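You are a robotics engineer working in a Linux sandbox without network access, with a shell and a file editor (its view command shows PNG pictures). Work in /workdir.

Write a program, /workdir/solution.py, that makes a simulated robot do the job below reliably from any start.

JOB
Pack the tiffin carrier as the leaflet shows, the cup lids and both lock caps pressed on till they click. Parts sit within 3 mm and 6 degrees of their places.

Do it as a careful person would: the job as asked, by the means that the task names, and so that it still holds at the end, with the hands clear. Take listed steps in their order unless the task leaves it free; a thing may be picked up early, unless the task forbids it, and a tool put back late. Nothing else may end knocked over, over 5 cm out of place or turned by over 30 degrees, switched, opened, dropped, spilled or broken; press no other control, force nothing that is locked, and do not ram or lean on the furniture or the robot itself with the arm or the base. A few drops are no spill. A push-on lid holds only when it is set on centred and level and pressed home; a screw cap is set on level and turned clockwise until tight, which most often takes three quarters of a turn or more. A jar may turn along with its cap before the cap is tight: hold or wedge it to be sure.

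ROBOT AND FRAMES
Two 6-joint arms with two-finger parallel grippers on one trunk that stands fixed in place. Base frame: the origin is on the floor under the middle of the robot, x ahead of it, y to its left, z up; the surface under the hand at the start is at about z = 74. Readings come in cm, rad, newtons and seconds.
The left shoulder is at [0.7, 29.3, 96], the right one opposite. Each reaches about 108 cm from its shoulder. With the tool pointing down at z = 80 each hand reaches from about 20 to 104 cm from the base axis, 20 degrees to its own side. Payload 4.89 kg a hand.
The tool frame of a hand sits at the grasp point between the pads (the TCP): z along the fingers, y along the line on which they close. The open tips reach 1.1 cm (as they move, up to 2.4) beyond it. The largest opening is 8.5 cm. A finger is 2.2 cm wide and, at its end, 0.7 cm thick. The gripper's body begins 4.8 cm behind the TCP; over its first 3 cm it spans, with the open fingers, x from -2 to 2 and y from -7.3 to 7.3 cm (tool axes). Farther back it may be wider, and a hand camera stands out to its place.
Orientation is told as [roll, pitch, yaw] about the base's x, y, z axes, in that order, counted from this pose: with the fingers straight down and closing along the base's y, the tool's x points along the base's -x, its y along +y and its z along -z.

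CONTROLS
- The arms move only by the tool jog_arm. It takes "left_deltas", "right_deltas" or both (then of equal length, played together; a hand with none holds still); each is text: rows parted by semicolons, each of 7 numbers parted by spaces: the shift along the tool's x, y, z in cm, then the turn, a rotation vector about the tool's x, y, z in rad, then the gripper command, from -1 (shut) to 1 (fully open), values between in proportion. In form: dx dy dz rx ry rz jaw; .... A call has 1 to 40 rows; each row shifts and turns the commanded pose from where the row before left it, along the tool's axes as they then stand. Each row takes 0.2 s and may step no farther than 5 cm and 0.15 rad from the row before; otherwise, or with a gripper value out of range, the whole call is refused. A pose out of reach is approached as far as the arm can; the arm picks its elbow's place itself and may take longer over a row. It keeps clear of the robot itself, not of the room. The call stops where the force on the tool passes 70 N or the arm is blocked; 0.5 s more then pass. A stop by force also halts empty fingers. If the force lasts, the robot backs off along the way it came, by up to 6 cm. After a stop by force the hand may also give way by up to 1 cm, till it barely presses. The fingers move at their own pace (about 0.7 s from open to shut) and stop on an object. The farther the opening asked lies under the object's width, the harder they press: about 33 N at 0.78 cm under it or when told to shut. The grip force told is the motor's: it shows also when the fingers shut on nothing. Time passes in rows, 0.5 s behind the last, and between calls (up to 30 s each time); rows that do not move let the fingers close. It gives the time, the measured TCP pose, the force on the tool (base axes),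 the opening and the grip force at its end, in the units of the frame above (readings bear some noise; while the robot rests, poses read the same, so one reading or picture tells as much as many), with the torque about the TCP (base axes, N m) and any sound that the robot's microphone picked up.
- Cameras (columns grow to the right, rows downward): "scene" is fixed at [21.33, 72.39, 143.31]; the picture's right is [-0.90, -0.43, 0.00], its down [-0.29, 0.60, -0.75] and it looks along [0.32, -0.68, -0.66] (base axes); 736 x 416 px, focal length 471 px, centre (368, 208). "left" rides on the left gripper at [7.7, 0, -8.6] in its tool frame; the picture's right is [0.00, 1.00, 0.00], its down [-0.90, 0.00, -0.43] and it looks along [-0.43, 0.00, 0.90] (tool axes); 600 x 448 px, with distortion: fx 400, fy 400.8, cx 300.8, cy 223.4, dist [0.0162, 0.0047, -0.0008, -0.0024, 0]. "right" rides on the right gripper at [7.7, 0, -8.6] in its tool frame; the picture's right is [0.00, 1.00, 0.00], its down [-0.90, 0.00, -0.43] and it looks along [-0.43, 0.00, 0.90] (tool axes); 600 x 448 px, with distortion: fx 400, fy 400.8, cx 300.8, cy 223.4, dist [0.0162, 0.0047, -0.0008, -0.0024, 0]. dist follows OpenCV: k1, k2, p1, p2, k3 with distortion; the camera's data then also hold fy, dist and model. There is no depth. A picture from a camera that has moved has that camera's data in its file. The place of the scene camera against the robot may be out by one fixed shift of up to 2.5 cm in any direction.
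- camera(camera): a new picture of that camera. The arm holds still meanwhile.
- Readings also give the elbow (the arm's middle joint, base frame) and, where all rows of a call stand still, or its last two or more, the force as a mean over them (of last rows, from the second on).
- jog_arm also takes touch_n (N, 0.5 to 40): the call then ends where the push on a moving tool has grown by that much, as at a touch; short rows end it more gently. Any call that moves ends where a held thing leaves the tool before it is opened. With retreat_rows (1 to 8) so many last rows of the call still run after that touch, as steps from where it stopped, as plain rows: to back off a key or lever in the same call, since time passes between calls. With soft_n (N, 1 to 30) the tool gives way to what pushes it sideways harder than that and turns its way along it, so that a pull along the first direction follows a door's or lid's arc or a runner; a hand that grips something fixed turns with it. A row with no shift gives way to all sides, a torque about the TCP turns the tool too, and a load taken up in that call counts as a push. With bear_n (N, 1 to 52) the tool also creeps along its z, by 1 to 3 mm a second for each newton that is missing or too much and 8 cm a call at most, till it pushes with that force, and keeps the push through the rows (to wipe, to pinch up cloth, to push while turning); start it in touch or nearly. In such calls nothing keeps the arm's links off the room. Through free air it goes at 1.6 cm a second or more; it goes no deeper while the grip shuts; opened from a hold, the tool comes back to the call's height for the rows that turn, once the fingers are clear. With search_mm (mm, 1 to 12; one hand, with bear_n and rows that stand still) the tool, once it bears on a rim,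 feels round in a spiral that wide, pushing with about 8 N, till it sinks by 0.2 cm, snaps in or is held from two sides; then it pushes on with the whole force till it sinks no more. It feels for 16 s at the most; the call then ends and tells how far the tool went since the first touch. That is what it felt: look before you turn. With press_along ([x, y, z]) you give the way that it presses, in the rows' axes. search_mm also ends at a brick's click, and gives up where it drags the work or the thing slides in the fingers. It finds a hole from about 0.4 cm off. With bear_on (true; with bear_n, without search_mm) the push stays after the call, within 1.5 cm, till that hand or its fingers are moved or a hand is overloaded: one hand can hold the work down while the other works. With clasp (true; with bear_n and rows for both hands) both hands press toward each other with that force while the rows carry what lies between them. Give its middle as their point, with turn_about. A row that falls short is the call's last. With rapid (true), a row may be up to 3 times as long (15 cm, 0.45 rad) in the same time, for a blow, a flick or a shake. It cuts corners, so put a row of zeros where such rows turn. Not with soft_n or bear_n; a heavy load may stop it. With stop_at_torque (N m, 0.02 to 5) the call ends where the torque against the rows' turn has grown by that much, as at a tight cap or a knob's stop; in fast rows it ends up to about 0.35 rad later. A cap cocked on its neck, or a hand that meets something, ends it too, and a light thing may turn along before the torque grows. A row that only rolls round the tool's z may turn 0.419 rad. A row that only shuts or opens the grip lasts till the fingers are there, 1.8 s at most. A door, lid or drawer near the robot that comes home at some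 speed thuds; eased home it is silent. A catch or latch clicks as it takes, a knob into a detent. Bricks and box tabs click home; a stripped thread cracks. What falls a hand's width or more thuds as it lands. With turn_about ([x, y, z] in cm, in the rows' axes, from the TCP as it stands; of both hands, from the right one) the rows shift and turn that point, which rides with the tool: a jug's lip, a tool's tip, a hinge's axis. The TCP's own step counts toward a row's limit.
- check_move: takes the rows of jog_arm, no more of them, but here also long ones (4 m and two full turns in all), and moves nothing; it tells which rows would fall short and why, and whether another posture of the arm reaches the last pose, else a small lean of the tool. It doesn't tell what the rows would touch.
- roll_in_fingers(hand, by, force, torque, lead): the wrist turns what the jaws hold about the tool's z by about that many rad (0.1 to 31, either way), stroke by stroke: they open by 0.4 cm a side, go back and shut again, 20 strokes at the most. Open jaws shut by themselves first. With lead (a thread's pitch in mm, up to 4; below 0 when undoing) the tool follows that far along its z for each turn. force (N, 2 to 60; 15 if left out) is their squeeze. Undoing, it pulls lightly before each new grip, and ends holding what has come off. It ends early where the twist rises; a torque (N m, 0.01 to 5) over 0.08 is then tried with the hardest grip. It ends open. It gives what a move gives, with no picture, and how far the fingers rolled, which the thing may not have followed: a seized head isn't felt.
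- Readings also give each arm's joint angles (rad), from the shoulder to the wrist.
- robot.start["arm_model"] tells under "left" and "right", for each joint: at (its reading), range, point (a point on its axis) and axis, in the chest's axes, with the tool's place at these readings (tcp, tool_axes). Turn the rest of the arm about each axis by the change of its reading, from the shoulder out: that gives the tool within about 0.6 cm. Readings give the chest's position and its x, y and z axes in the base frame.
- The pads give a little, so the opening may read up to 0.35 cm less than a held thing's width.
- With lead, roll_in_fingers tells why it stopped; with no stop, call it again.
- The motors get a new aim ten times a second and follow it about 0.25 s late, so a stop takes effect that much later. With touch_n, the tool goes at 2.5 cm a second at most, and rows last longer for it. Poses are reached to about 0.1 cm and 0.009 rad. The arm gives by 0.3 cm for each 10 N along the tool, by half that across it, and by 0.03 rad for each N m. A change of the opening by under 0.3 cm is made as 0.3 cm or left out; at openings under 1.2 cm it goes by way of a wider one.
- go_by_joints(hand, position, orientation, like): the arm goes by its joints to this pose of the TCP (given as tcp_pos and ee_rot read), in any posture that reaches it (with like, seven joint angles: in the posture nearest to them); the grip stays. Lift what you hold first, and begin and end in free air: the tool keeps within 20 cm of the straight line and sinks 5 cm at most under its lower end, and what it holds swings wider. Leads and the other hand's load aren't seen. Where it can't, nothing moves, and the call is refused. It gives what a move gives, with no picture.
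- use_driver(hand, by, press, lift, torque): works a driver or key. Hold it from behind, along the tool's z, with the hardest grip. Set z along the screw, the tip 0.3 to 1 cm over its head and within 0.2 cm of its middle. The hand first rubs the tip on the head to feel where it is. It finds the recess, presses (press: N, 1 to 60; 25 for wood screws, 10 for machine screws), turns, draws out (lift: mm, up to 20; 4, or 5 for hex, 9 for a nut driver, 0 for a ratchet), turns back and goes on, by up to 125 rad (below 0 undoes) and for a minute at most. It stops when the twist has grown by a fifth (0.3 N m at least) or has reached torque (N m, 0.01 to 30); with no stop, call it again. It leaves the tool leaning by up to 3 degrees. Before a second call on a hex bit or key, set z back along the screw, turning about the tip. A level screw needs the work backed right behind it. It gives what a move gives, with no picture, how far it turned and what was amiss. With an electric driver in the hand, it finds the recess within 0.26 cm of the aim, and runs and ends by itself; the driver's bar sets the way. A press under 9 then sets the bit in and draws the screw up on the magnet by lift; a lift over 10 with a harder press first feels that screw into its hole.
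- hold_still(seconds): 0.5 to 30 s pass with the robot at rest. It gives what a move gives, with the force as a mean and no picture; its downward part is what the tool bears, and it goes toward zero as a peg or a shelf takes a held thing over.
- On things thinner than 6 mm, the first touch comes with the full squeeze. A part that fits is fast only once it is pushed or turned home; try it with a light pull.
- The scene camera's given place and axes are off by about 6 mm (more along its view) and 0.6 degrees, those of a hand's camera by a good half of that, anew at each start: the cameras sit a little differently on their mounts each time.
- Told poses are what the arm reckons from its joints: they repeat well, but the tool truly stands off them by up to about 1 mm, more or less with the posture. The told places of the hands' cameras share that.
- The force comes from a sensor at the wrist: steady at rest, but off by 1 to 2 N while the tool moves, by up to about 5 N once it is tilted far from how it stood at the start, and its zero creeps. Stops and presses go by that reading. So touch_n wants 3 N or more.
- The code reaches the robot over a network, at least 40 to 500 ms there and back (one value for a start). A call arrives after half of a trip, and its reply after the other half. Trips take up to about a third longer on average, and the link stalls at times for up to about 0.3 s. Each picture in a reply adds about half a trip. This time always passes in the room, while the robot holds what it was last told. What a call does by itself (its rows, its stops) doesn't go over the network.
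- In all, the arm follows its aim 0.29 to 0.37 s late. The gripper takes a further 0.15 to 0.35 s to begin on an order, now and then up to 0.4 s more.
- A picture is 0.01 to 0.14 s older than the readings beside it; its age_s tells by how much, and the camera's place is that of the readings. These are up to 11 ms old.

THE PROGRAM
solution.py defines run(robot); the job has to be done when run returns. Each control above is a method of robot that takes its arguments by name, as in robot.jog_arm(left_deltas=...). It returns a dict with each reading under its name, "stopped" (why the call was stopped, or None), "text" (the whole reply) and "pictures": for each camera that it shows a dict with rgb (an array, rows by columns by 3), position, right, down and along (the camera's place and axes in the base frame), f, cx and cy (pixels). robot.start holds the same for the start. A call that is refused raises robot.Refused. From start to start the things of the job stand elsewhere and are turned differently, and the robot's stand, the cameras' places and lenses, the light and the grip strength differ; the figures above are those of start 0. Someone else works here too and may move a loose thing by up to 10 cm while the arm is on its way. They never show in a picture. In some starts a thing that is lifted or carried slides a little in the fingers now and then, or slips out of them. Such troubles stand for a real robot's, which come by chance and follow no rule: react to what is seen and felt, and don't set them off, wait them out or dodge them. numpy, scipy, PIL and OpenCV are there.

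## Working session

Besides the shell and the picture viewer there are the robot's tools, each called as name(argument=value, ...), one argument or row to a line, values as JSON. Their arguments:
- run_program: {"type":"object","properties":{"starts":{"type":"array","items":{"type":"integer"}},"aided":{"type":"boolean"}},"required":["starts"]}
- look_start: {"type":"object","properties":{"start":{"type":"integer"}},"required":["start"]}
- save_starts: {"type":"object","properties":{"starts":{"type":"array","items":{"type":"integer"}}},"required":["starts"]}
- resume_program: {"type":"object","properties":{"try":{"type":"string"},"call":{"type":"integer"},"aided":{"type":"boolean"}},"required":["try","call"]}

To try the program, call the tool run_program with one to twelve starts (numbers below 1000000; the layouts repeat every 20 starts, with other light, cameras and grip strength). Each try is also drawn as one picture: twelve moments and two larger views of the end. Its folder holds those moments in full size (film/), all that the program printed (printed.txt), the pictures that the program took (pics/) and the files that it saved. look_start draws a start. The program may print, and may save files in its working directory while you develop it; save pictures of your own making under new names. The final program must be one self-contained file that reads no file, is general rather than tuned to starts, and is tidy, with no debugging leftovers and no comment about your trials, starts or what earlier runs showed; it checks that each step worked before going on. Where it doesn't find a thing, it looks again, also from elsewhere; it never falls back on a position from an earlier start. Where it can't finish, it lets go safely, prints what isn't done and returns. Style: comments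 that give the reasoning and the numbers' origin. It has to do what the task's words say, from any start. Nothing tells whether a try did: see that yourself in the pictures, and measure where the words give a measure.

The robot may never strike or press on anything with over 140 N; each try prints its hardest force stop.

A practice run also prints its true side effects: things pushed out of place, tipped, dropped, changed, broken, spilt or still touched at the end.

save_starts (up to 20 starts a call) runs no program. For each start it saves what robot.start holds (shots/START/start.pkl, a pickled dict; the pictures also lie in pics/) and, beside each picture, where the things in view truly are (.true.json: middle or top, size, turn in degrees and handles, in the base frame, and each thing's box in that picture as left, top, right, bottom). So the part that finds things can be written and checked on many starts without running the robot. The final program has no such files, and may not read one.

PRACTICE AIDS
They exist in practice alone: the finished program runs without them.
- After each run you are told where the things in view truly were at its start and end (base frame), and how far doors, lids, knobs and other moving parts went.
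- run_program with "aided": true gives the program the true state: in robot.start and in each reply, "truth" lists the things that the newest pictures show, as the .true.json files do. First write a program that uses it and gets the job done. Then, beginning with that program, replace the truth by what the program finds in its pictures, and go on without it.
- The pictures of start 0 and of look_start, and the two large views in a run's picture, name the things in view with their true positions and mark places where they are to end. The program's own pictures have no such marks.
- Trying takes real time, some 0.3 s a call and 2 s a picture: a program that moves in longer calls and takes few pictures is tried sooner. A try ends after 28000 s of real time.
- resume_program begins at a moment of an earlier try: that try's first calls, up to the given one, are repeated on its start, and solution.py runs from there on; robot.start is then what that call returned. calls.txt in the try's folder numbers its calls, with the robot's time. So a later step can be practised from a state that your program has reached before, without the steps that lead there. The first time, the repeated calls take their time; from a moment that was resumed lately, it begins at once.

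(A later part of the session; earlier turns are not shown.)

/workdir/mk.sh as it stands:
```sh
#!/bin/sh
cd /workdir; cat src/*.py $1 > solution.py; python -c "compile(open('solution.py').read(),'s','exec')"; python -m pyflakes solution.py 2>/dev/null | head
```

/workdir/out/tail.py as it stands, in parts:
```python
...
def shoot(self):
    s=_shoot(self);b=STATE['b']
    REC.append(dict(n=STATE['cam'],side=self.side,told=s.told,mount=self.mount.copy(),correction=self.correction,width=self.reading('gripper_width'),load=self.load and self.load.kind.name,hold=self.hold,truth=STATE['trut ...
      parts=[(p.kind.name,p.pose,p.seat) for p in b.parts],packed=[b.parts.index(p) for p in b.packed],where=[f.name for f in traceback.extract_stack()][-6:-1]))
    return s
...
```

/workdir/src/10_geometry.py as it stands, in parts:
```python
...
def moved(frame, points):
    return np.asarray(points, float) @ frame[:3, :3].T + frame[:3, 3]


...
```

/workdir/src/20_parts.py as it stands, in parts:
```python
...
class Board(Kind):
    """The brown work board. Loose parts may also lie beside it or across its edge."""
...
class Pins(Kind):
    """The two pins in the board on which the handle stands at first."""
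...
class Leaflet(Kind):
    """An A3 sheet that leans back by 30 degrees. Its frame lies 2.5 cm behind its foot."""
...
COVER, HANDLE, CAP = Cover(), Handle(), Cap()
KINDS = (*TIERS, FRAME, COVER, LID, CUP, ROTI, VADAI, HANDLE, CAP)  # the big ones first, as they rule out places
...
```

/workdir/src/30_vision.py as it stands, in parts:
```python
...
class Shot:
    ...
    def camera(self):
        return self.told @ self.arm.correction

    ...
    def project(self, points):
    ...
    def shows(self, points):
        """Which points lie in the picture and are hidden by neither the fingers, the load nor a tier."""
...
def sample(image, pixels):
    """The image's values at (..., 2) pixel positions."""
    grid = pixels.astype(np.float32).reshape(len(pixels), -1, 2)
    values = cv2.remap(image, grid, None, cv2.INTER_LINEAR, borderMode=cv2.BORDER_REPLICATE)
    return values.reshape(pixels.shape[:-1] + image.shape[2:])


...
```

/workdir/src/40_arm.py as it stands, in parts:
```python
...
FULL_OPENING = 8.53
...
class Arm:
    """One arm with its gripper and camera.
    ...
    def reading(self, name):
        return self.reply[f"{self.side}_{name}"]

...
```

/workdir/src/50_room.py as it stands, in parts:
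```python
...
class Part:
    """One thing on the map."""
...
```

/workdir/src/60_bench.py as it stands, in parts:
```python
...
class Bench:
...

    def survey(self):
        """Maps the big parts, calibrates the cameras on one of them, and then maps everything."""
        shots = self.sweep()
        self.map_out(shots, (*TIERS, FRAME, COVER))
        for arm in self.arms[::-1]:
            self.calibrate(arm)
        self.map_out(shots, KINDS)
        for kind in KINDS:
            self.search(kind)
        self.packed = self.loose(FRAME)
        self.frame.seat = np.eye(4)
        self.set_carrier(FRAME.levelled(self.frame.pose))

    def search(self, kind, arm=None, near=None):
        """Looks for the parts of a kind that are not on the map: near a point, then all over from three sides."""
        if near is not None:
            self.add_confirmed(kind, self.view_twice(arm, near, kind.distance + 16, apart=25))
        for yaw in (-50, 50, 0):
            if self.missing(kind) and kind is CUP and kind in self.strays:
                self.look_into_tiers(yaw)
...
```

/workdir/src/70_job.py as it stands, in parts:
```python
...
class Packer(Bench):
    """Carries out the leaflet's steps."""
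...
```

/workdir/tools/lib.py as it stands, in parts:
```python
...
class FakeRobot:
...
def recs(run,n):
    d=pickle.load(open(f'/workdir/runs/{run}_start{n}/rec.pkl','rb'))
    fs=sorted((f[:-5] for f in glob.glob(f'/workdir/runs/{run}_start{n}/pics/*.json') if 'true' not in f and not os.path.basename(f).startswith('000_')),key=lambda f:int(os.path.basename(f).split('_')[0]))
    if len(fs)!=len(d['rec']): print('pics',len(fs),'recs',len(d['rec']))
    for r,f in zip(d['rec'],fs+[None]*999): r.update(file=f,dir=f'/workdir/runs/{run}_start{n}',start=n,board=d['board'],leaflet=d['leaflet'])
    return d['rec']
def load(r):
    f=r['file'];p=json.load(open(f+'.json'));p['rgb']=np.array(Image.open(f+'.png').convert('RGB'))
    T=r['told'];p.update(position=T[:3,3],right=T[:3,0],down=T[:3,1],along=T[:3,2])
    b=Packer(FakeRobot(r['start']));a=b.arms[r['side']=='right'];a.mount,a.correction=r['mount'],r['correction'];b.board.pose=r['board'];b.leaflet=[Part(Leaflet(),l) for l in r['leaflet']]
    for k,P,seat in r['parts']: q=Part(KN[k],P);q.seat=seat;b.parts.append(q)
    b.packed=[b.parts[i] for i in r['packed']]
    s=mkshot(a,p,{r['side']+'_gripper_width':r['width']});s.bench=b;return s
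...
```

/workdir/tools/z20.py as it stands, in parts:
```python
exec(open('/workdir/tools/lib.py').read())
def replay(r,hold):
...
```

View /workdir/out/m1.png

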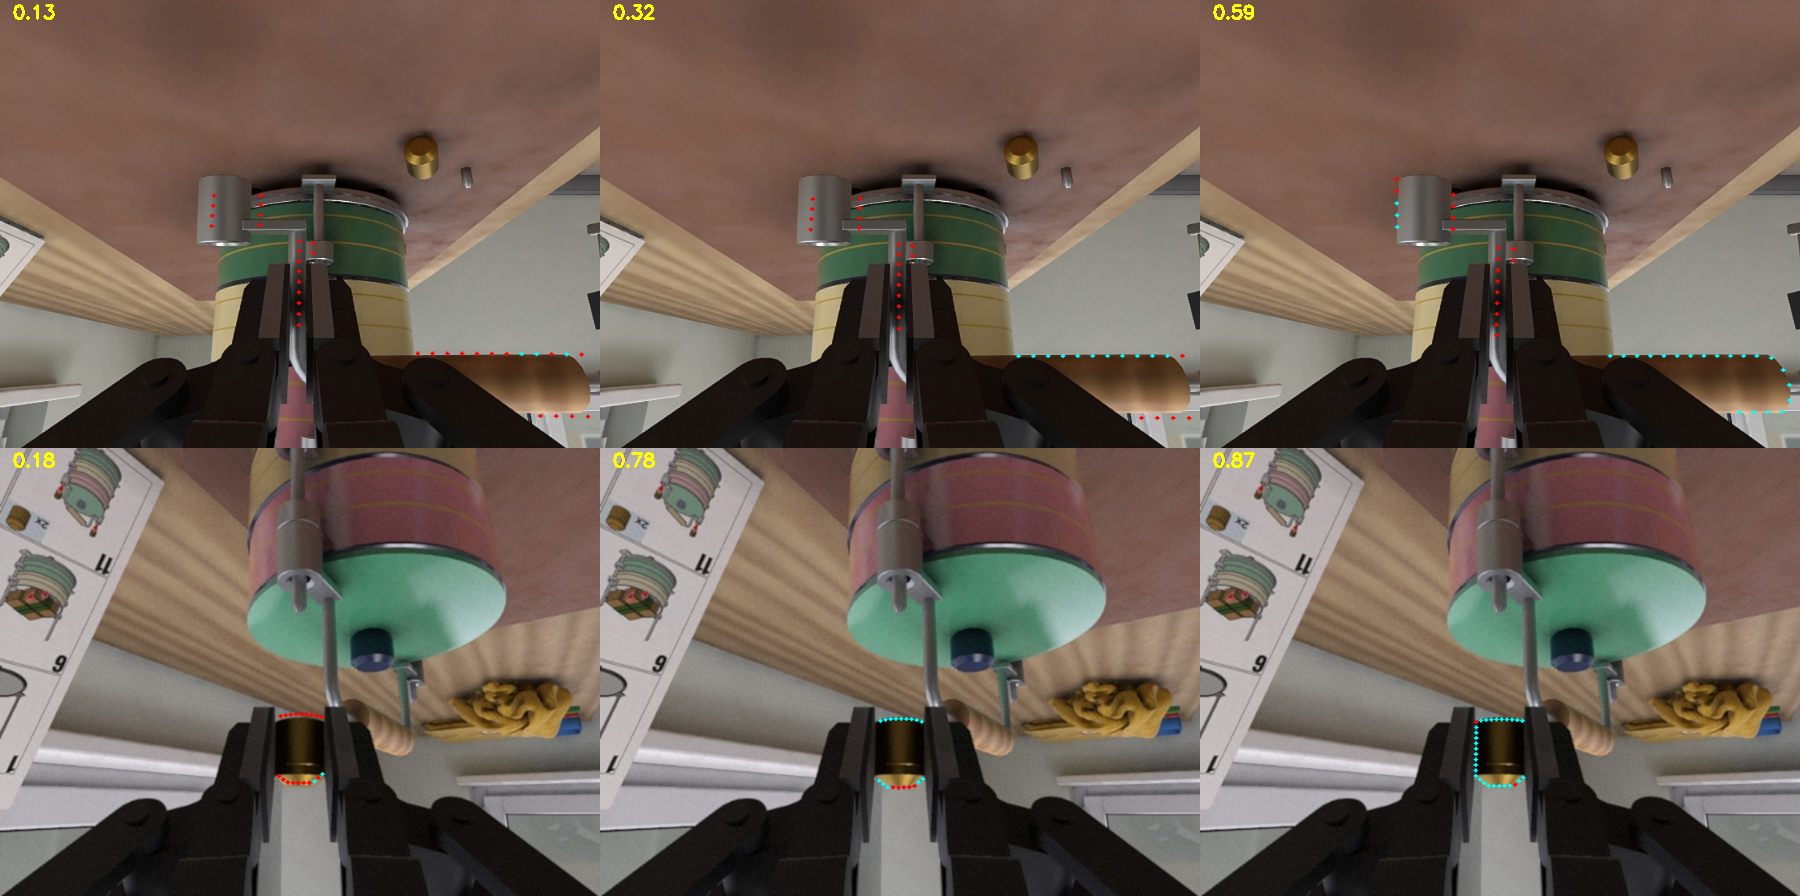

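```bash
cd /workdir && export OMP_NUM_THREADS=1 && cat dev/capx.py | head -40; python - <<'E'
exec(open('/workdir/tools/lib.py').read())
R=recs('047',1002)
last={h:[r for r in R if r['side']==h and r['n']<=620][-1] for h in('left','right')}
s=load(last['right']);b=s.bench;r=last['right']
# tints as the program finds them
arms={h:Arm(FakeRobot(1002),h) for h in last}
tint={}
spots=moved(r['board'],list(itertools.product(range(-16,17),range(-43,44),[1])))
for h in last:
    S=[load(q) for q in R[:12] if q['side']==h]
    seen=np.vstack([sample(x.tinted,x.project(spots))[x.shows(spots),:2] for x in S]);red=seen@(1,-1)
    tint[h]=np.median(seen[red>np.median(red)],axis=0)-Board.colour
L=lambda x:None if x is None else np.asarray(x).tolist()
st=dict(arms={h:(L(last[h]['mount']),L(last[h]['correction']),L(tint[h])) for h in last},board=L(r['board']),leaflet=[L(l) for l in r['leaflet']],parts=[(k,L(P),L(s)) for k,P,s in r['parts']],packed=r['packed'],pins=L([q for q in R if q['n']==596][0]['parts'][[p[0] for p in r['parts']].index('handle')][1]))
open('out/tail.py','w').write('''
ST='''+repr(st)+'''
def survey(self):
    A=np.array;K={k.name:k for k in KINDS}
    for a in self.arms: a.mount,a.correction,a.tint=map(A,ST['arms'][a.side]);a.shoot();a.opening=min(a.reading('gripper_width'),FULL_OPENING)
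    self.board.pose=A(ST['board']);self.leaflet=[Part(Leaflet(),A(l)) for l in ST['leaflet']];self.pins=[Part(Pins(),A(ST['pins']))]
    for k,P,s in ST['parts']: q=Part(K[k],A(P));q.seat=None if s is None else A(s);self.parts.append(q)
    self.packed=[self.parts[i] for i in ST['packed']]
Packer.survey=survey
_fill=Packer.fill
Packer.fill=lambda s,k,seat: _fill(s,k,seat) if k in(HANDLE,CAP) else None
Packer.recheck=lambda *a:None
_run2=run
def run(robot):
    class R:
        Refused=robot.Refused
        def __getattr__(s,n): return getattr(robot,n)
    r=R();a=robot.camera(camera='left');b=robot.camera(camera='right');r.start={**a,**b,'pictures':{**a['pictures'],**b['pictures']}}
    _run2(r)
''')
E
(cat dev/trace.py out/tail.py) > out/tail2.py; ./mk.sh out/tail2.py
```

```text
np.set_printoptions(suppress=True,precision=2,linewidth=200)
def run(robot):
    arm=Arm.__new__(Arm);arm.robot,arm.side,arm.reply=robot,'left',robot.start;arm.offset=np.zeros(3);arm.aim=arm.felt_pose();arm.opening=1.22;arm.load=None;arm.clicked=False
    home=arm.aim.copy();home[:2,3]=(80.13,0.33)
    def st(t): return f"{t} {np.array(arm.reading('tcp_pos'))} F{arm.reading('contact_force')} {(arm.reply['stopped'] or '')[28:60]} {arm.reply.get('heard') or ''}"
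    down=list(np.array([0,0,-1.0])@home[:3,:3])
    rod=np.array([79.5,-1.4]);first=None
    for force,rad,off in ((6,0,(0.05,-0.1)),(6,0,(-0.15,0.1)),(6,0.1,(0.2,0.0)),(6,0.1,(-0.1,-0.15)),(10,0,(0,-0.25)),(10,0,(0.25,0.1)),(6,0.1,(-0.25,0.1))):
        r=robot.camera(camera='left');f=[t for t in r['truth'] if 'frame' in t['name']][0];a=math.radians(f['yaw']);now=np.array(f['centre'][:2])-8*np.array([math.cos(a),math.sin(a)])
        first=now if first is None else first
        top=shift(*(now-first+off))@home;arm.move(top,step=1.0)
        goal=top.copy();goal[2,3]=94.7
        arm.feel_to(goal);o=st('touch')
        t=arm.aim;arm.follow([shift(*(rad*min(1,a/2,(4*math.pi-a)/2)*np.array([math.cos(a),math.sin(a)])))@t for a in np.linspace(0,4*math.pi,16)],bear_n=force,press_along=down)
        print(force,rad,off,'drift',now-first,o,st('->'))
        up=top
        arm.aim=arm.felt_pose();up=arm.aim.copy();up[2,3]=home[2,3]
        arm.follow(arm.path_to(up,0.5));arm.aim=arm.felt_pose();arm.move(up,step=1.0)
```

resume_program(
  try="047_start1002",
  call=618,
)

```text
start 1002: the program crashed; ended at 1668 s after 2 calls; force stops 0; side effects: none; picture: runs/048_start1002/film.png
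truly, at the start (base frame, cm): tiffin frame middle [82.5, -7.8, 84.4], turned 173.0 degrees; green tiffin tier middle [90.2, 35.2, 77.5], turned -89.0 degrees; cream tiffin tier middle [88.5, 9.0, 77.6], turned 0.0 degrees; pink tiffin tier middle [88.5, -28.0, 77.6], turned 0.0 degrees; dhal cup middle [76.6, 33.3, 76.5], turned 26.0 degrees; dhal cup middle [77.2, 21.0, 76.5], turned 116.0 degrees; roti parcel middle [66.7, 6.0, 76.6], turned 57.0 degrees; roti parcel middle [75.7, 9.0, 76.6], turned -90.0 degrees; vadai fritter middle [68.0, -25.5, 76.1], turned -90.0 degrees; vadai fritter middle [73.9, -25.8, 76.1], turned 89.0 degrees; vadai fritter middle [96.7, -48.2, 76.1], turned -55.0 degrees; vadai fritter middle [67.9, -49.5, 76.1], turned 77.0 degrees; tiffin cover middle [84.7, -44.4, 76.6], turned 90.0 degrees; tiffin handle middle [69.5, -9.5, 78.8], turned -90.0 degrees; orange cup lid middle [64.3, 39.3, 74.8], turned 166.0 degrees; orange cup lid middle [68.0, 24.0, 75.8], turned 170.0 degrees
truly, at the end (base frame, cm): tiffin frame middle [82.5, -7.8, 84.4], turned 173.0 degrees; green tiffin tier middle [82.6, -7.7, 78.9], turned 173.0 degrees; cream tiffin tier middle [82.6, -7.8, 83.6], turned -7.0 degrees; pink tiffin tier middle [82.5, -7.9, 88.3], turned -7.0 degrees; tiffin cover middle [82.5, -8.0, 92.0], turned 103.0 degrees; tiffin handle middle [82.4, -7.7, 92.3], turned 173.0 degrees; brass lock cap middle [62.0, -37.9, 74.8], turned 162.0 degrees; brass lock cap middle [63.1, -24.0, 74.8], turned 93.0 degrees; brown work board middle [81.5, -9.5, 75.1], turned -90.0 degrees; tiffin leaflet middle [115.5, -28.5, 87.3], turned -91.0 degrees
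CRASH KeyError('left_ee_rot')
Traceback (most recent call last):
  File "solution.py", line 2397, in run
    _run2(r)
    ~~~~~^^^
  File "solution.py", line 2375, in run
    b=STATE['b'];pickle.dump(dict(rec=REC,board=b.board.pose,leaflet=[l.pose for l in b.leaflet]),open('rec.pkl','wb'));log('real',round(time.time()-t0))
                                                ^^^^^^^
AttributeError: 'Packer' object has no attribute 'board'
```

```bash
cd /workdir && sed -i "s/r.start={\*\*a,\*\*b,/r.start={**robot.hold_still(seconds=0.5),/" out/tail.py && tail -4 out/tail.py && (cat dev/trace.py out/tail.py) > out/tail2.py; ./mk.sh out/tail2.py
```

```text
        Refused=robot.Refused
        def __getattr__(s,n): return getattr(robot,n)
    r=R();a=robot.camera(camera='left');b=robot.camera(camera='right');r.start={**robot.hold_still(seconds=0.5),'pictures':{**a['pictures'],**b['pictures']}}
    _run2(r)
```

resume_program(
  try="047_start1002",
  call=618,
)

```text
start 1002: the program ran to its end; ended at 2134 s after 168 calls; force stops 0; side effects: none; picture: runs/049_start1002/film.png
truly, at the start (base frame, cm): tiffin frame middle [82.5, -7.8, 84.4], turned 173.0 degrees; green tiffin tier middle [90.2, 35.2, 77.5], turned -89.0 degrees; cream tiffin tier middle [88.5, 9.0, 77.6], turned 0.0 degrees; pink tiffin tier middle [88.5, -28.0, 77.6], turned 0.0 degrees; dhal cup middle [76.6, 33.3, 76.5], turned 26.0 degrees; dhal cup middle [77.2, 21.0, 76.5], turned 116.0 degrees; roti parcel middle [66.7, 6.0, 76.6], turned 57.0 degrees; roti parcel middle [75.7, 9.0, 76.6], turned -90.0 degrees; vadai fritter middle [68.0, -25.5, 76.1], turned -90.0 degrees; vadai fritter middle [73.9, -25.8, 76.1], turned 89.0 degrees; vadai fritter middle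 [96.7, -48.2, 76.1], turned -55.0 degrees; vadai fritter middle [67.9, -49.5, 76.1], turned 77.0 degrees; tiffin cover middle [84.7, -44.4, 76.6], turned 90.0 degrees; tiffin handle middle [69.5, -9.5, 78.8], turned -90.0 degrees; orange cup lid middle [64.3, 39.3, 74.8], turned 166.0 degrees; orange cup lid middle [68.0, 24.0, 75.8], turned 170.0 degrees
truly, at the end (base frame, cm): tiffin frame middle [82.5, -7.8, 84.4], turned 173.0 degrees; green tiffin tier middle [82.6, -7.7, 78.9], turned 173.0 degrees; cream tiffin tier middle [82.6, -7.8, 83.6], turned -7.0 degrees; pink tiffin tier middle [82.5, -7.9, 88.3], turned -7.0 degrees; tiffin cover middle [82.6, -7.9, 92.0], turned 103.0 degrees; tiffin handle middle [82.6, -7.9, 94.2], turned 173.0 degrees; brass lock cap middle [74.6, -6.9, 93.6], turned 67.0 degrees; brass lock cap middle [90.5, -8.7, 93.6], turned -147.0 degrees
Trying again: the fingers met something on their way to the handle.
The tiffin carrier is packed.
```

```bash
cd /workdir && cut -c1-150 runs/049_start1002/log.txt | grep -v "jog " | head -48; ./mk.sh; awk 'length>120{print FILENAME": "FNR}' src/*.py; wc -l solution.py; tail -3 solution.py; grep -nE "open\(|pickle|truth|start [0-9]|run [0-9]" solution.py
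```

```text
[2 0s] ATTEMPT handle [ 0.   0.  15.3]
[2 0s]   find_carrier
[7 1684s]   carrier sc 0.83 n 208 d [ 0.18 -0.01 -0.13] -0.4 
[11 1692s]   measure handle [82.43 -7.84 92.42] sc 0.77 tilt 90 
[11 1692s]   sits False [ 0.15 -0.21 -1.79]
[11 1692s]   plan_relay
[11 1692s]  carry right cost 19.0 g9.2 pick 4.6/3.97 put 5.2/3.97 lean 19,75 to [73.89 12.81 75.  ]
[16 1717s]    left 0.41
[19 1723s]   ! pick the fingers met something on their way to the handle
[19 1723s]   ! carry the fingers met something on their way to the handle
[19 1723s]   ! attempt the fingers met something on their way to the handle
[19 1723s] ATTEMPT handle [ 0.   0.  15.3]
[24 1737s]   measure handle [82.51 -7.76 92.53] sc 0.76 tilt 86 
[24 1737s]   sits False [ 0.08 -0.29 -1.69]
[24 1737s]   plan_relay
[24 1737s]  carry right cost 21.3 g9.2 pick 5.5/2.67 put 5.0/3.97 lean 16,75 to [73.89 15.81 75.  ]
[31 1771s]   picked w 1.78 gf 28.7
[31 1771s]   put_down
[33 1779s]   hold [ 0.07 -0.01  0.14][ 2.3 -0.1 -0.5] sc 0.69 was  now 
[35 1787s]    left 0.38
[38 1792s] ATTEMPT handle [ 0.   0.  15.3]
[38 1792s]   find_carrier
[43 1806s]   carrier sc 0.87 n 208 d [0.02 0.05 0.04] 0.5 
[47 1814s]   measure handle [73.91 15.77 78.96] sc 0.90 tilt 0 
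[47 1814s]  carry right cost 1.2 g1.0 pick 0.1/3.97 put 0.1/3.97 lean 12,12 to [82.58 -8.01 90.41]
[54 1833s]   picked w 1.75 gf 29.1
[56 1841s]   hold [0.1  0.02 0.08][ 0.1 -0.  -0.1] sc 0.85 was  now 
[56 1841s]   carrier sc 0.98 n 54 d [-0.03 -0.01 -0.  ] -0.0 
[67 1871s]   measure handle [82.62 -8.   94.28] sc 0.88 tilt 0 
[67 1871s]   sits True [-0.07 -0.02  0.02]
[67 1871s] ATTEMPT lock cap [-7.15  0.   18.65]
[71 1883s]   measure lock cap [ 63.09 -24.09  74.92] sc 0.89 tilt 0 
[73 1886s]  carry right cost 9.7 g1.0 pick 2.2/3.49 put 6.6/2.59 lean 33,57 to [90.44 -8.07 94.01]
[80 1905s]   picked w 1.68 gf 18.1
[83 1917s]   hold [-0.01 -0.02 -0.01][ 0.1 -0.   0. ] sc 0.89 was  now 
[94 1944s]   measure lock cap [90.39 -8.77 93.92] sc 0.96 tilt 94 
[94 1944s]   sits True [ 0.18 -0.12  0.16]
[94 1944s]   press
[100 1963s]    left 0.50
[106 1975s] ATTEMPT lock cap [ 8.85  0.   18.65]
[111 1989s]   measure lock cap [ 62.09 -37.99  74.93] sc 0.91 tilt 0 
[113 1993s]   plan_relay
[113 1993s]  carry right cost 5.9 g4.8 pick 0.1/3.90 put 1.1/3.90 lean 0,0 to [66.37  2.27 75.  ]
[120 2020s]   picked w 2.06 gf 17.0
[120 2020s]   put_down
[122 2026s]   hold [-0.    0.03 -0.02][ 0. -0. -0.] sc 0.95 was  now 
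[124 2032s]    left 0.38
[127 2037s] ATTEMPT lock cap [ 8.85  0.   18.65]
2310 solution.py
        left = [f"{kind.count - done[kind]} {kind.name}" for kind, _ in STEPS if done[kind] < kind.count]
        print(f"Giving up: {trouble}. Not packed: {', '.join(left)}.")
    packer.stand_clear()
```

run_program(
  starts=[1012,1013,1014,1015,1016,1017,1018,1019,1022,1024,1027,1038],
)

```text
start 1012: the program ran to its end; ended at 1679 s after 646 calls; force stops 0; side effects: none; picture: runs/050_start1012/film.png
truly, at the start (base frame, cm): tiffin frame middle [72.1, -4.6, 84.4], turned -157.0 degrees; green tiffin tier middle [73.5, 31.0, 77.6], turned 0.0 degrees; cream tiffin tier middle [73.5, 14.0, 77.6], turned 0.0 degrees; pink tiffin tier middle [73.5, -23.0, 77.6], turned 0.0 degrees; dhal cup middle [54.0, 46.9, 75.5], turned 31.0 degrees; dhal cup middle [59.5, 31.5, 76.5], turned -80.0 degrees; roti parcel middle [52.6, 17.2, 76.6], turned -156.0 degrees; roti parcel middle [60.7, 14.0, 76.6], turned -90.0 degrees; vadai fritter middle [48.5, -23.8, 75.7], turned -64.0 degrees; vadai fritter middle [63.1, -40.8, 76.1], turned 157.0 degrees; vadai fritter middle [56.9, -19.1, 76.1], turned 179.0 degrees; vadai fritter middle [47.3, -7.1, 75.1], turned -100.0 degrees; tiffin cover middle [74.5, -40.3, 76.6], turned -90.0 degrees; tiffin handle middle [54.5, -4.5, 78.8], turned -90.0 degrees; orange cup lid middle [66.2, 47.7, 74.8], turned -96.0 degrees; orange cup lid middle [49.9, 29.6, 75.8], turned -49.0 degrees
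truly, at the end (base frame, cm): tiffin frame middle [72.1, -4.6, 84.4], turned -157.0 degrees; green tiffin tier middle [72.1, -4.6, 78.9], turned 24.0 degrees; cream tiffin tier middle [72.2, -4.6, 83.6], turned 24.0 degrees; pink tiffin tier middle [72.1, -4.6, 88.3], turned 23.0 degrees; tiffin cover middle [72.2, -4.6, 92.0], turned -51.0 degrees; tiffin handle middle [72.2, -4.6, 94.2], turned -156.0 degrees; brass lock cap middle [64.8, -7.8, 93.6], turned -175.0 degrees; brass lock cap middle [79.4, -1.4, 93.6], turned 64.0 degrees
The tiffin carrier is packed.

start 1013: the program ran to its end; ended at 1683 s after 669 calls; force stops 0; side effects: none; picture: runs/050_start1013/film.png
truly, at the start (base frame, cm): tiffin frame middle [79.5, 5.5, 84.4], turned -90.0 degrees; green tiffin tier middle [83.5, 41.0, 77.6], turned 0.0 degrees; cream tiffin tier middle [83.5, 24.0, 77.6], turned 0.0 degrees; pink tiffin tier middle [83.5, -13.0, 77.6], turned 0.0 degrees; dhal cup middle [70.5, 45.0, 76.5], turned -90.0 degrees; dhal cup middle [71.8, 54.9, 75.5], turned 47.0 degrees; roti parcel middle [57.6, 26.2, 76.1], turned 92.0 degrees; roti parcel middle [70.7, 24.0, 76.6], turned -90.0 degrees; vadai fritter middle [70.1, -22.9, 76.1], turned -86.0 degrees; vadai fritter middle [70.0, -8.1, 76.1], turned 65.0 degrees; vadai fritter middle [58.7, 13.8, 75.7], turned -92.0 degrees; vadai fritter middle [62.0, -24.1, 76.1], turned -74.0 degrees; tiffin cover middle [84.5, -30.3, 76.6], turned -90.0 degrees; tiffin handle middle [64.5, 5.5, 78.8], turned -90.0 degrees; orange cup lid middle [63.2, 51.8, 75.3], turned 97.0 degrees; orange cup lid middle [63.4, 40.5, 75.8], turned 0.0 degrees
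truly, at the end (base frame, cm): tiffin frame middle [79.5, 5.5, 84.4], turned -90.0 degrees; green tiffin tier middle [79.5, 5.5, 78.9], turned 90.0 degrees; cream tiffin tier middle [79.5, 5.5, 83.6], turned 90.0 degrees; pink tiffin tier middle [79.6, 5.6, 88.3], turned -90.0 degrees; tiffin cover middle [79.6, 5.5, 92.0], turned -64.0 degrees; tiffin handle middle [79.6, 5.5, 94.2], turned -89.0 degrees; brass lock cap middle [79.5, -2.5, 93.6], turned -117.0 degrees; brass lock cap middle [79.5, 13.5, 93.6], turned 112.0 degrees
Trying again: the cup lid was not where it was expected.
The tiffin carrier is packed.

start 1014: the program ran to its end; ended at 1929 s after 765 calls; force stops 0; side effects: none; picture: runs/050_start1014/film.png
truly, at the start (base frame, cm): tiffin frame middle [79.5, 0.5, 84.4], turned -90.0 degrees; green tiffin tier middle [87.2, 43.3, 77.6], turned 107.0 degrees; cream tiffin tier middle [83.5, 19.0, 77.6], turned 0.0 degrees; pink tiffin tier middle [83.5, -18.0, 77.6], turned 0.0 degrees; dhal cup middle [70.5, 40.0, 76.5], turned -90.0 degrees; dhal cup middle [70.5, 31.5, 76.5], turned -90.0 degrees; roti parcel middle [60.5, 24.1, 76.6], turned -153.0 degrees; roti parcel middle [70.7, 19.0, 76.6], turned -90.0 degrees; vadai fritter middle [58.0, -29.9, 75.5], turned 40.0 degrees; vadai fritter middle [59.9, 4.7, 76.1], turned 95.0 degrees; vadai fritter middle [59.6, -13.8, 76.1], turned -165.0 degrees; vadai fritter middle [66.5, -27.4, 76.1], turned -8.0 degrees; tiffin cover middle [81.2, -36.8, 76.6], turned -63.0 degrees; tiffin handle middle [64.5, 0.5, 78.8], turned -90.0 degrees; orange cup lid middle [63.2, 33.6, 75.8], turned -73.0 degrees; orange cup lid middle [66.0, 54.8, 74.8], turned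 -6.0 degrees
truly, at the end (base frame, cm): tiffin frame middle [79.5, 0.5, 84.4], turned -90.0 degrees; green tiffin tier middle [79.6, 0.5, 78.9], turned 90.0 degrees; cream tiffin tier middle [79.6, 0.5, 83.6], turned 90.0 degrees; pink tiffin tier middle [79.5, 0.5, 88.3], turned -90.0 degrees; tiffin cover middle [79.5, 0.4, 92.0], turned -35.0 degrees; tiffin handle middle [79.5, 0.6, 94.2], turned -90.0 degrees; brass lock cap middle [79.5, -7.5, 93.6], turned -141.0 degrees; brass lock cap middle [79.5, 8.5, 93.6], turned 22.0 degrees
Trying again: the fingers did not get hold of the cup lid.
Trying again: the cup lid was not where it was expected.
Trying again: the lock cap was not where it was expected.
Trying again: the left arm was stopped: it fell short.
Trying again: the lock cap was not where it was expected.
The tiffin carrier is packed.

start 1015: the program ran to its end; ended at 1593 s after 642 calls; force stops 0; side effects: none; picture: runs/050_start1015/film.png
truly, at the start (base frame, cm): tiffin frame middle [79.5, -4.5, 84.4], turned -90.0 degrees; green tiffin tier middle [86.9, 34.1, 77.6], turned -12.0 degrees; cream tiffin tier middle [83.5, 14.0, 77.6], turned 0.0 degrees; pink tiffin tier middle [83.5, -23.0, 77.6], turned 0.0 degrees; dhal cup middle [70.5, 35.0, 76.5], turned -90.0 degrees; dhal cup middle [70.5, 26.5, 76.5], turned -90.0 degrees; roti parcel middle [61.4, 16.0, 76.6], turned -138.0 degrees; roti parcel middle [62.3, 46.4, 75.6], turned 9.0 degrees; vadai fritter middle [63.0, -20.5, 76.1], turned -90.0 degrees; vadai fritter middle [58.5, -29.3, 75.7], turned 12.0 degrees; vadai fritter middle [70.2, -20.5, 76.1], turned -90.0 degrees; vadai fritter middle [73.1, -36.6, 76.1], turned -33.0 degrees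; tiffin cover middle [84.5, -40.3, 76.6], turned -90.0 degrees; tiffin handle middle [64.5, -4.5, 78.8], turned -90.0 degrees; orange cup lid middle [71.5, 45.7, 74.8], turned -94.0 degrees; orange cup lid middle [63.3, 26.0, 75.8], turned -90.0 degrees
truly, at the end (base frame, cm): tiffin frame middle [79.5, -4.5, 84.4], turned -90.0 degrees; green tiffin tier middle [79.4, -4.4, 78.9], turned -90.0 degrees; cream tiffin tier middle [79.5, -4.5, 83.6], turned 90.0 degrees; pink tiffin tier middle [79.5, -4.5, 88.3], turned -90.0 degrees; roti parcel middle [82.0, -4.5, 83.1], turned -90.0 degrees; roti parcel middle [77.1, -4.5, 83.1], turned -90.0 degrees; vadai fritter middle [76.9, -7.2, 87.3], turned -51.0 degrees; vadai fritter middle [76.8, -1.8, 87.3], turned -35.0 degrees; vadai fritter middle [82.1, -1.9, 87.3], turned -33.0 degrees; vadai fritter middle [82.1, -7.2, 87.3], turned -67.0 degrees; tiffin cover middle [79.5, -4.5, 92.0], turned -71.0 degrees; tiffin handle middle [79.5, -4.5, 94.2], turned -90.0 degrees; brass lock cap middle [79.5, -12.5, 93.6], turned -136.0 degrees; brass lock cap middle [79.5, 3.5, 93.6], turned 134.0 degrees
The tiffin carrier is packed.

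start 1016: the program ran to its end; ended at 2254 s after 738 calls; force stops 0; side effects: none; picture: runs/050_start1016/film.png
truly, at the start (base frame, cm): tiffin frame middle [84.5, 5.5, 84.4], turned -90.0 degrees; green tiffin tier middle [91.0, 50.5, 77.5], turned 56.0 degrees; cream tiffin tier middle [88.5, 24.0, 77.6], turned 0.0 degrees; pink tiffin tier middle [88.5, -13.0, 77.6], turned 0.0 degrees; dhal cup middle [75.3, 57.2, 75.5], turned 10.0 degrees; dhal cup middle [75.5, 36.5, 76.5], turned -90.0 degrees; roti parcel middle [66.8, 20.1, 76.6], turned 16.0 degrees; roti parcel middle [75.7, 24.0, 76.6], turned -90.0 degrees; vadai fritter middle [62.6, -4.6, 75.4], turned -99.0 degrees; vadai fritter middle [63.7, -24.6, 75.7], turned -88.0 degrees; vadai fritter middle [68.9, -12.5, 76.1], turned 25.0 degrees; vadai fritter middle [62.8, 9.6, 75.5], turned -10.0 degrees; tiffin cover middle [89.5, -30.3, 76.6], turned -90.0 degrees; tiffin handle middle [69.5, 5.5, 78.8], turned -90.0 degrees; orange cup lid middle [65.3, 55.0, 74.8], turned 72.0 degrees; orange cup lid middle [63.7, 38.2, 75.6], turned 167.0 degrees
truly, at the end (base frame, cm): tiffin frame middle [84.5, 5.5, 84.4], turned -90.0 degrees; green tiffin tier middle [84.6, 5.5, 78.9], turned 90.0 degrees; cream tiffin tier middle [84.6, 5.5, 83.6], turned 90.0 degrees; pink tiffin tier middle [84.5, 5.5, 88.3], turned -90.0 degrees; tiffin cover middle [84.6, 5.6, 92.0], turned -57.0 degrees; tiffin handle middle [84.6, 5.4, 94.2], turned -90.0 degrees; brass lock cap middle [84.5, -2.5, 93.6], turned -136.0 degrees; brass lock cap middle [84.5, 13.5, 93.6], turned 142.0 degrees
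Trying again: the vadai is not seen in the fingers.
Trying again: the lock cap slipped out of the fingers.
The tiffin carrier is packed.

start 1017: the program ran to its end; ended at 1783 s after 677 calls; force stops 0; side effects: none; picture: runs/050_start1017/film.png
truly, at the start (base frame, cm): tiffin frame middle [80.8, 10.0, 84.4], turned -90.0 degrees; green tiffin tier middle [91.8, 51.3, 77.6], turned -80.0 degrees; cream tiffin tier middle [84.8, 28.5, 77.6], turned 0.0 degrees; pink tiffin tier middle [84.9, -8.5, 77.6], turned 0.0 degrees; dhal cup middle [71.7, 49.4, 76.5], turned -90.0 degrees; dhal cup middle [71.7, 40.9, 76.5], turned -90.0 degrees; roti parcel middle [64.8, 28.4, 76.6], turned -90.0 degrees; roti parcel middle [72.0, 28.4, 76.6], turned -90.0 degrees; vadai fritter middle [72.2, -6.1, 76.1], turned 7.0 degrees; vadai fritter middle [67.4, -16.5, 76.1], turned -18.0 degrees; vadai fritter middle [75.6, -27.0, 76.1], turned 4.0 degrees; vadai fritter middle [58.1, 1.5, 75.1], turned 38.0 degrees; tiffin cover middle [86.0, -25.8, 76.6], turned -90.0 degrees; tiffin handle middle [65.8, 9.9, 78.8], turned -90.0 degrees; orange cup lid middle [70.4, 63.0, 74.8], turned 180.0 degrees; orange cup lid middle [61.0, 37.9, 75.8], turned 109.0 degrees
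truly, at the end (base frame, cm): tiffin frame middle [80.8, 10.0, 84.4], turned -90.0 degrees; green tiffin tier middle [80.9, 10.1, 78.9], turned -90.0 degrees; cream tiffin tier middle [80.8, 9.9, 83.6], turned 90.0 degrees; pink tiffin tier middle [80.8, 9.9, 88.3], turned -90.0 degrees; tiffin cover middle [80.8, 9.9, 92.0], turned -66.0 degrees; tiffin handle middle [80.8, 10.0, 94.2], turned -90.0 degrees; brass lock cap middle [80.8, 2.0, 93.6], turned -116.0 degrees; brass lock cap middle [80.8, 18.0, 93.6], turned 168.0 degrees
Trying again: the dhal cup is no longer under the hand.
Trying again: the dhal cup was not where it was expected.
The tiffin carrier is packed.

start 1018: the program ran to its end; ended at 1801 s after 710 calls; force stops 0; side effects: none; picture: runs/050_start1018/film.png
truly, at the start (base frame, cm): tiffin frame middle [74.5, 10.5, 84.4], turned -90.0 degrees; green tiffin tier middle [83.0, 53.7, 77.6], turned 22.0 degrees; cream tiffin tier middle [78.5, 29.0, 77.6], turned 0.0 degrees; pink tiffin tier middle [78.5, -8.0, 77.6], turned 0.0 degrees; dhal cup middle [65.5, 50.0, 76.5], turned -90.0 degrees; dhal cup middle [65.5, 41.5, 76.5], turned -90.0 degrees; roti parcel middle [55.9, 27.3, 76.6], turned -29.0 degrees; roti parcel middle [64.3, 58.7, 75.6], turned 158.0 degrees; vadai fritter middle [52.8, -9.7, 75.5], turned 116.0 degrees; vadai fritter middle [63.8, -29.2, 76.1], turned 150.0 degrees; vadai fritter middle [52.8, -25.5, 75.5], turned 89.0 degrees; vadai fritter middle [53.1, 5.2, 75.6], turned 119.0 degrees; tiffin cover middle [79.5, -25.3, 76.6], turned -90.0 degrees; tiffin handle middle [59.5, 10.5, 78.8], turned -90.0 degrees; orange cup lid middle [58.3, 50.0, 75.8], turned -90.0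 degrees; orange cup lid middle [58.3, 41.0, 75.8], turned -90.0 degrees
truly, at the end (base frame, cm): tiffin frame middle [74.5, 10.5, 84.4], turned -90.0 degrees; green tiffin tier middle [74.5, 10.6, 78.9], turned -90.0 degrees; cream tiffin tier middle [74.6, 10.5, 83.6], turned -90.0 degrees; pink tiffin tier middle [74.5, 10.5, 88.3], turned -90.0 degrees; tiffin cover middle [74.5, 10.5, 92.0], turned -59.0 degrees; tiffin handle middle [74.5, 10.5, 94.2], turned -90.0 degrees; brass lock cap middle [74.5, 18.5, 93.6], turned 149.0 degrees; brass lock cap middle [74.5, 2.5, 93.6], turned -124.0 degrees
Trying again: the vadai does not sit right.
Trying again: the vadai does not sit right.
The tiffin carrier is packed.

start 1019: the program ran to its end; ended at 1669 s after 646 calls; force stops 0; side effects: none; picture: runs/050_start1019/film.png
truly, at the start (base frame, cm): tiffin frame middle [64.5, 10.5, 84.4], turned -90.0 degrees; green tiffin tier middle [74.3, 53.2, 77.6], turned -81.0 degrees; cream tiffin tier middle [75.5, 29.1, 77.6], turned 178.0 degrees; pink tiffin tier middle [68.5, -8.0, 77.6], turned 0.0 degrees; dhal cup middle [43.1, 22.9, 76.1], turned 155.0 degrees; dhal cup middle [61.3, 44.7, 76.5], turned 29.0 degrees; roti parcel middle [62.1, 56.6, 76.3], turned 84.0 degrees; roti parcel middle [57.9, 24.4, 76.6], turned -2.0 degrees; vadai fritter middle [46.7, -21.2, 76.1], turned -122.0 degrees; vadai fritter middle [50.5, -2.9, 76.1], turned 158.0 degrees; vadai fritter middle [43.5, 14.5, 75.7], turned 72.0 degrees; vadai fritter middle [57.2, -25.1, 76.1], turned -1.0 degrees; tiffin cover middle [69.5, -25.3, 76.6], turned -90.0 degrees; tiffin handle middle [49.5, 10.5, 78.8], turned -90.0 degrees; orange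 cup lid middle [46.2, 54.3, 75.5], turned -21.0 degrees; orange cup lid middle [57.2, 36.5, 75.8], turned 100.0 degrees
truly, at the end (base frame, cm): tiffin frame middle [64.5, 10.5, 84.4], turned -90.0 degrees; green tiffin tier middle [64.5, 10.5, 78.9], turned 90.0 degrees; cream tiffin tier middle [64.6, 10.4, 83.6], turned 90.0 degrees; pink tiffin tier middle [64.5, 10.6, 88.3], turned -90.0 degrees; tiffin cover middle [64.6, 10.5, 92.0], turned -69.0 degrees; brass lock cap middle [64.5, 18.5, 93.6], turned 157.0 degrees
The tiffin carrier is packed.

start 1022: the program ran to its end; ended at 1812 s after 683 calls; force stops 0; side effects: none; picture: runs/050_start1022/film.png
truly, at the start (base frame, cm): tiffin frame middle [82.5, -7.8, 84.4], turned 173.0 degrees; green tiffin tier middle [90.2, 35.2, 77.5], turned -89.0 degrees; cream tiffin tier middle [88.5, 9.0, 77.6], turned 0.0 degrees; pink tiffin tier middle [88.5, -28.0, 77.6], turned 0.0 degrees; dhal cup middle [76.6, 33.3, 76.5], turned 26.0 degrees; dhal cup middle [77.2, 21.0, 76.5], turned 116.0 degrees; roti parcel middle [66.7, 6.0, 76.6], turned 57.0 degrees; roti parcel middle [75.7, 9.0, 76.6], turned -90.0 degrees; vadai fritter middle [68.0, -25.5, 76.1], turned -90.0 degrees; vadai fritter middle [73.9, -25.8, 76.1], turned 89.0 degrees; vadai fritter middle [96.7, -48.2, 76.1], turned -55.0 degrees; vadai fritter middle [67.9, -49.5, 76.1], turned 77.0 degrees; tiffin cover middle [84.7, -44.4, 76.6], turned 90.0 degrees; tiffin handle middle [69.5, -9.5, 78.8], turned -90.0 degrees; orange cup lid middle [64.3, 39.3, 74.8], turned 166.0 degrees; orange cup lid middle [68.0, 24.0, 75.8], turned 170.0 degrees
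truly, at the end (base frame, cm): tiffin frame middle [82.5, -7.8, 84.4], turned 173.0 degrees; green tiffin tier middle [82.5, -7.7, 78.9], turned 173.0 degrees; cream tiffin tier middle [82.6, -7.7, 83.6], turned -7.0 degrees; pink tiffin tier middle [82.5, -7.7, 88.3], turned -7.0 degrees; tiffin cover middle [82.5, -7.8, 92.0], turned 112.0 degrees; tiffin handle middle [82.4, -7.7, 94.2], turned 173.0 degrees; brass lock cap middle [74.6, -6.9, 93.6], turned 36.0 degrees; brass lock cap middle [90.4, -8.7, 93.6], turned -149.0 degrees
Trying again: the carrier is not seen under the hand.
The tiffin carrier is packed.

start 1024: the program ran to its end; ended at 1789 s after 628 calls; force stops 0; side effects: none; picture: runs/050_start1024/film.png
truly, at the start (base frame, cm): tiffin frame middle [77.5, -6.1, 84.4], turned -10.0 degrees; green tiffin tier middle [86.5, 33.4, 77.6], turned 140.0 degrees; cream tiffin tier middle [83.5, 14.0, 77.6], turned 0.0 degrees; pink tiffin tier middle [83.5, -23.0, 77.6], turned 0.0 degrees; dhal cup middle [70.5, 35.0, 76.5], turned -90.0 degrees; dhal cup middle [69.9, 47.1, 75.5], turned 106.0 degrees; roti parcel middle [64.0, 17.1, 76.6], turned 83.0 degrees; roti parcel middle [70.7, 14.0, 76.6], turned -90.0 degrees; vadai fritter middle [58.5, -2.0, 75.7], turned -136.0 degrees; vadai fritter middle [57.4, -40.2, 75.1], turned 92.0 degrees; vadai fritter middle [60.5, -20.7, 76.1], turned -113.0 degrees; vadai fritter middle [58.4, -30.2, 75.7], turned -71.0 degrees; tiffin cover middle [84.5, -40.3, 76.6], turned -90.0 degrees; tiffin handle middle [64.5, -4.5, 78.8], turned -90.0 degrees; orange cup lid middle [58.5, 34.4, 75.5], turned 177.0 degrees; orange cup lid middle [68.5, 27.9, 75.8], turned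 176.0 degrees
truly, at the end (base frame, cm): tiffin frame middle [77.5, -6.1, 84.4], turned -10.0 degrees; green tiffin tier middle [77.6, -6.0, 78.9], turned 170.0 degrees; cream tiffin tier middle [77.5, -6.0, 83.6], turned -11.0 degrees; pink tiffin tier middle [77.5, -6.2, 88.3], turned -11.0 degrees; roti parcel middle [77.1, -8.6, 83.1], turned -11.0 degrees; roti parcel middle [78.0, -3.5, 83.1], turned -11.0 degrees; tiffin cover middle [77.6, -6.2, 92.0], turned -57.0 degrees; tiffin handle middle [77.6, -6.1, 94.2], turned -10.0 degrees; brass lock cap middle [69.6, -4.7, 93.6], turned -156.0 degrees; brass lock cap middle [85.4, -7.5, 93.6], turned -71.0 degrees
The tiffin carrier is packed.

start 1027: the program ran to its end; ended at 1735 s after 670 calls; force stops 0; side effects: none; picture: runs/050_start1027/film.png
truly, at the start (base frame, cm): tiffin frame middle [75.1, -3.9, 84.4], turned -89.0 degrees; green tiffin tier middle [78.4, 31.7, 77.6], turned 1.0 degrees; cream tiffin tier middle [82.2, 16.0, 77.6], turned -3.0 degrees; pink tiffin tier middle [79.4, -22.3, 77.6], turned 1.0 degrees; dhal cup middle [65.3, 35.4, 76.5], turned -89.0 degrees; dhal cup middle [65.5, 26.9, 76.5], turned -89.0 degrees; roti parcel middle [55.7, 15.7, 76.6], turned 36.0 degrees; roti parcel middle [66.8, 16.8, 76.6], turned -138.0 degrees; vadai fritter middle [53.6, -1.6, 75.6], turned -64.0 degrees; vadai fritter middle [56.5, -32.6, 76.1], turned -84.0 degrees; vadai fritter middle [59.0, -24.2, 76.1], turned 171.0 degrees; vadai fritter middle [66.2, -27.5, 76.1], turned -89.0 degrees; tiffin cover middle [80.7, -39.6, 76.6], turned -89.0 degrees; tiffin handle middle [60.1, -4.2, 78.8], turned -89.0 degrees; orange cup lid middle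 [56.3, 41.0, 75.4], turned 161.0 degrees; orange cup lid middle [54.8, 25.8, 75.8], turned -66.0 degrees
truly, at the end (base frame, cm): tiffin frame middle [75.1, -3.9, 84.4], turned -89.0 degrees; green tiffin tier middle [75.1, -4.0, 78.9], turned 91.0 degrees; cream tiffin tier middle [75.1, -3.8, 83.6], turned -89.0 degrees; pink tiffin tier middle [75.1, -3.8, 88.3], turned -89.0 degrees; tiffin cover middle [75.1, -3.8, 92.0], turned -57.0 degrees; tiffin handle middle [75.0, -3.9, 94.2], turned -89.0 degrees; brass lock cap middle [74.9, 4.1, 93.6], turned 101.0 degrees; brass lock cap middle [75.2, -11.9, 93.6], turned -96.0 degrees
The tiffin carrier is packed.

start 1038: the program ran to its end; ended at 1810 s after 669 calls; force stops 0; side effects: none; picture: runs/050_start1038/film.png
truly, at the start (base frame, cm): tiffin frame middle [74.5, 10.5, 84.4], turned -90.0 degrees; green tiffin tier middle [83.0, 53.7, 77.6], turned 22.0 degrees; cream tiffin tier middle [78.5, 29.0, 77.6], turned 0.0 degrees; pink tiffin tier middle [78.5, -8.0, 77.6], turned 0.0 degrees; dhal cup middle [65.5, 50.0, 76.5], turned -90.0 degrees; dhal cup middle [65.5, 41.5, 76.5], turned -90.0 degrees; roti parcel middle [55.9, 27.3, 76.6], turned -29.0 degrees; roti parcel middle [64.3, 58.7, 75.6], turned 158.0 degrees; vadai fritter middle [52.8, -9.7, 75.5], turned 116.0 degrees; vadai fritter middle [63.8, -29.2, 76.1], turned 150.0 degrees; vadai fritter middle [52.8, -25.5, 75.5], turned 89.0 degrees; vadai fritter middle [53.1, 5.2, 75.6], turned 119.0 degrees; tiffin cover middle [79.5, -25.3, 76.6], turned -90.0 degrees; tiffin handle middle [59.5, 10.5, 78.8], turned -90.0 degrees; orange cup lid middle [58.3, 50.0, 75.8], turned -90.0 degrees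; orange cup lid middle [58.3, 41.0, 75.8], turned -90.0 degrees
truly, at the end (base frame, cm): tiffin frame middle [74.6, 10.5, 84.4], turned -89.0 degrees; green tiffin tier middle [74.7, 10.6, 78.9], turned -89.0 degrees; cream tiffin tier middle [74.6, 10.6, 83.6], turned -89.0 degrees; pink tiffin tier middle [74.6, 10.5, 88.3], turned -89.0 degrees; tiffin cover middle [74.6, 10.5, 92.0], turned -60.0 degrees; tiffin handle middle [74.7, 10.5, 94.2], turned -89.0 degrees; brass lock cap middle [74.7, 2.5, 93.6], turned -127.0 degrees; brass lock cap middle [74.5, 18.5, 93.6], turned 157.0 degrees
Trying again: the vadai does not sit right.
The tiffin carrier is packed.
```

```bash
cd /workdir && cp solution.py bak/solution_050.py && cp -r src bak/src_050 && ls runs/050_start1019 runs/050_start1019/pics | head -24 && ls runs/050_start1019/pics | wc -l && cat runs/050_start1019/pics/$(ls runs/050_start1019/pics | grep json | tail -1) | head -c 700; echo; tail -5 runs/050_start1019/calls.txt; ls runs/050_start1019/film
```

```text
runs/050_start1019:
calls.txt
film
film.png
pics
printed.txt
solution.py

runs/050_start1019/pics:
000_left.json
000_left.png
000_right.json
000_right.png
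000_scene.json
000_scene.png
004_left.json
004_left.png
006_left.json
006_left.png
009_left.json
009_left.png
011_left.json
011_left.png
014_left.json
332
{"position": [58.08, 14.17, 107.92], "right": [-0.5032, 0.8642, 0.0019], "down": [0.78, 0.4533, 0.4314], "along": [0.372, 0.2185, -0.9021], "f": 400.0, "cx": 300.8, "cy": 223.4, "fy": 400.8, "dist": [0.0162, 0.0047, -0.0008, -0.0024, 0], "model": "radial", "age_s": 0.052}
642 1658.1 s jog_arm
643 1660.1 s jog_arm
644 1660.2 s camera
645 1661.5 s jog_arm
646 1669.1 s jog_arm
00_0s.png
01_40s.png
02_97s.png
03_177s.png
04_264s.png
05_368s.png
06_567s.png
07_791s.png
08_1054s.png
09_1242s.png
10_1455s.png
11_1669s.png
```

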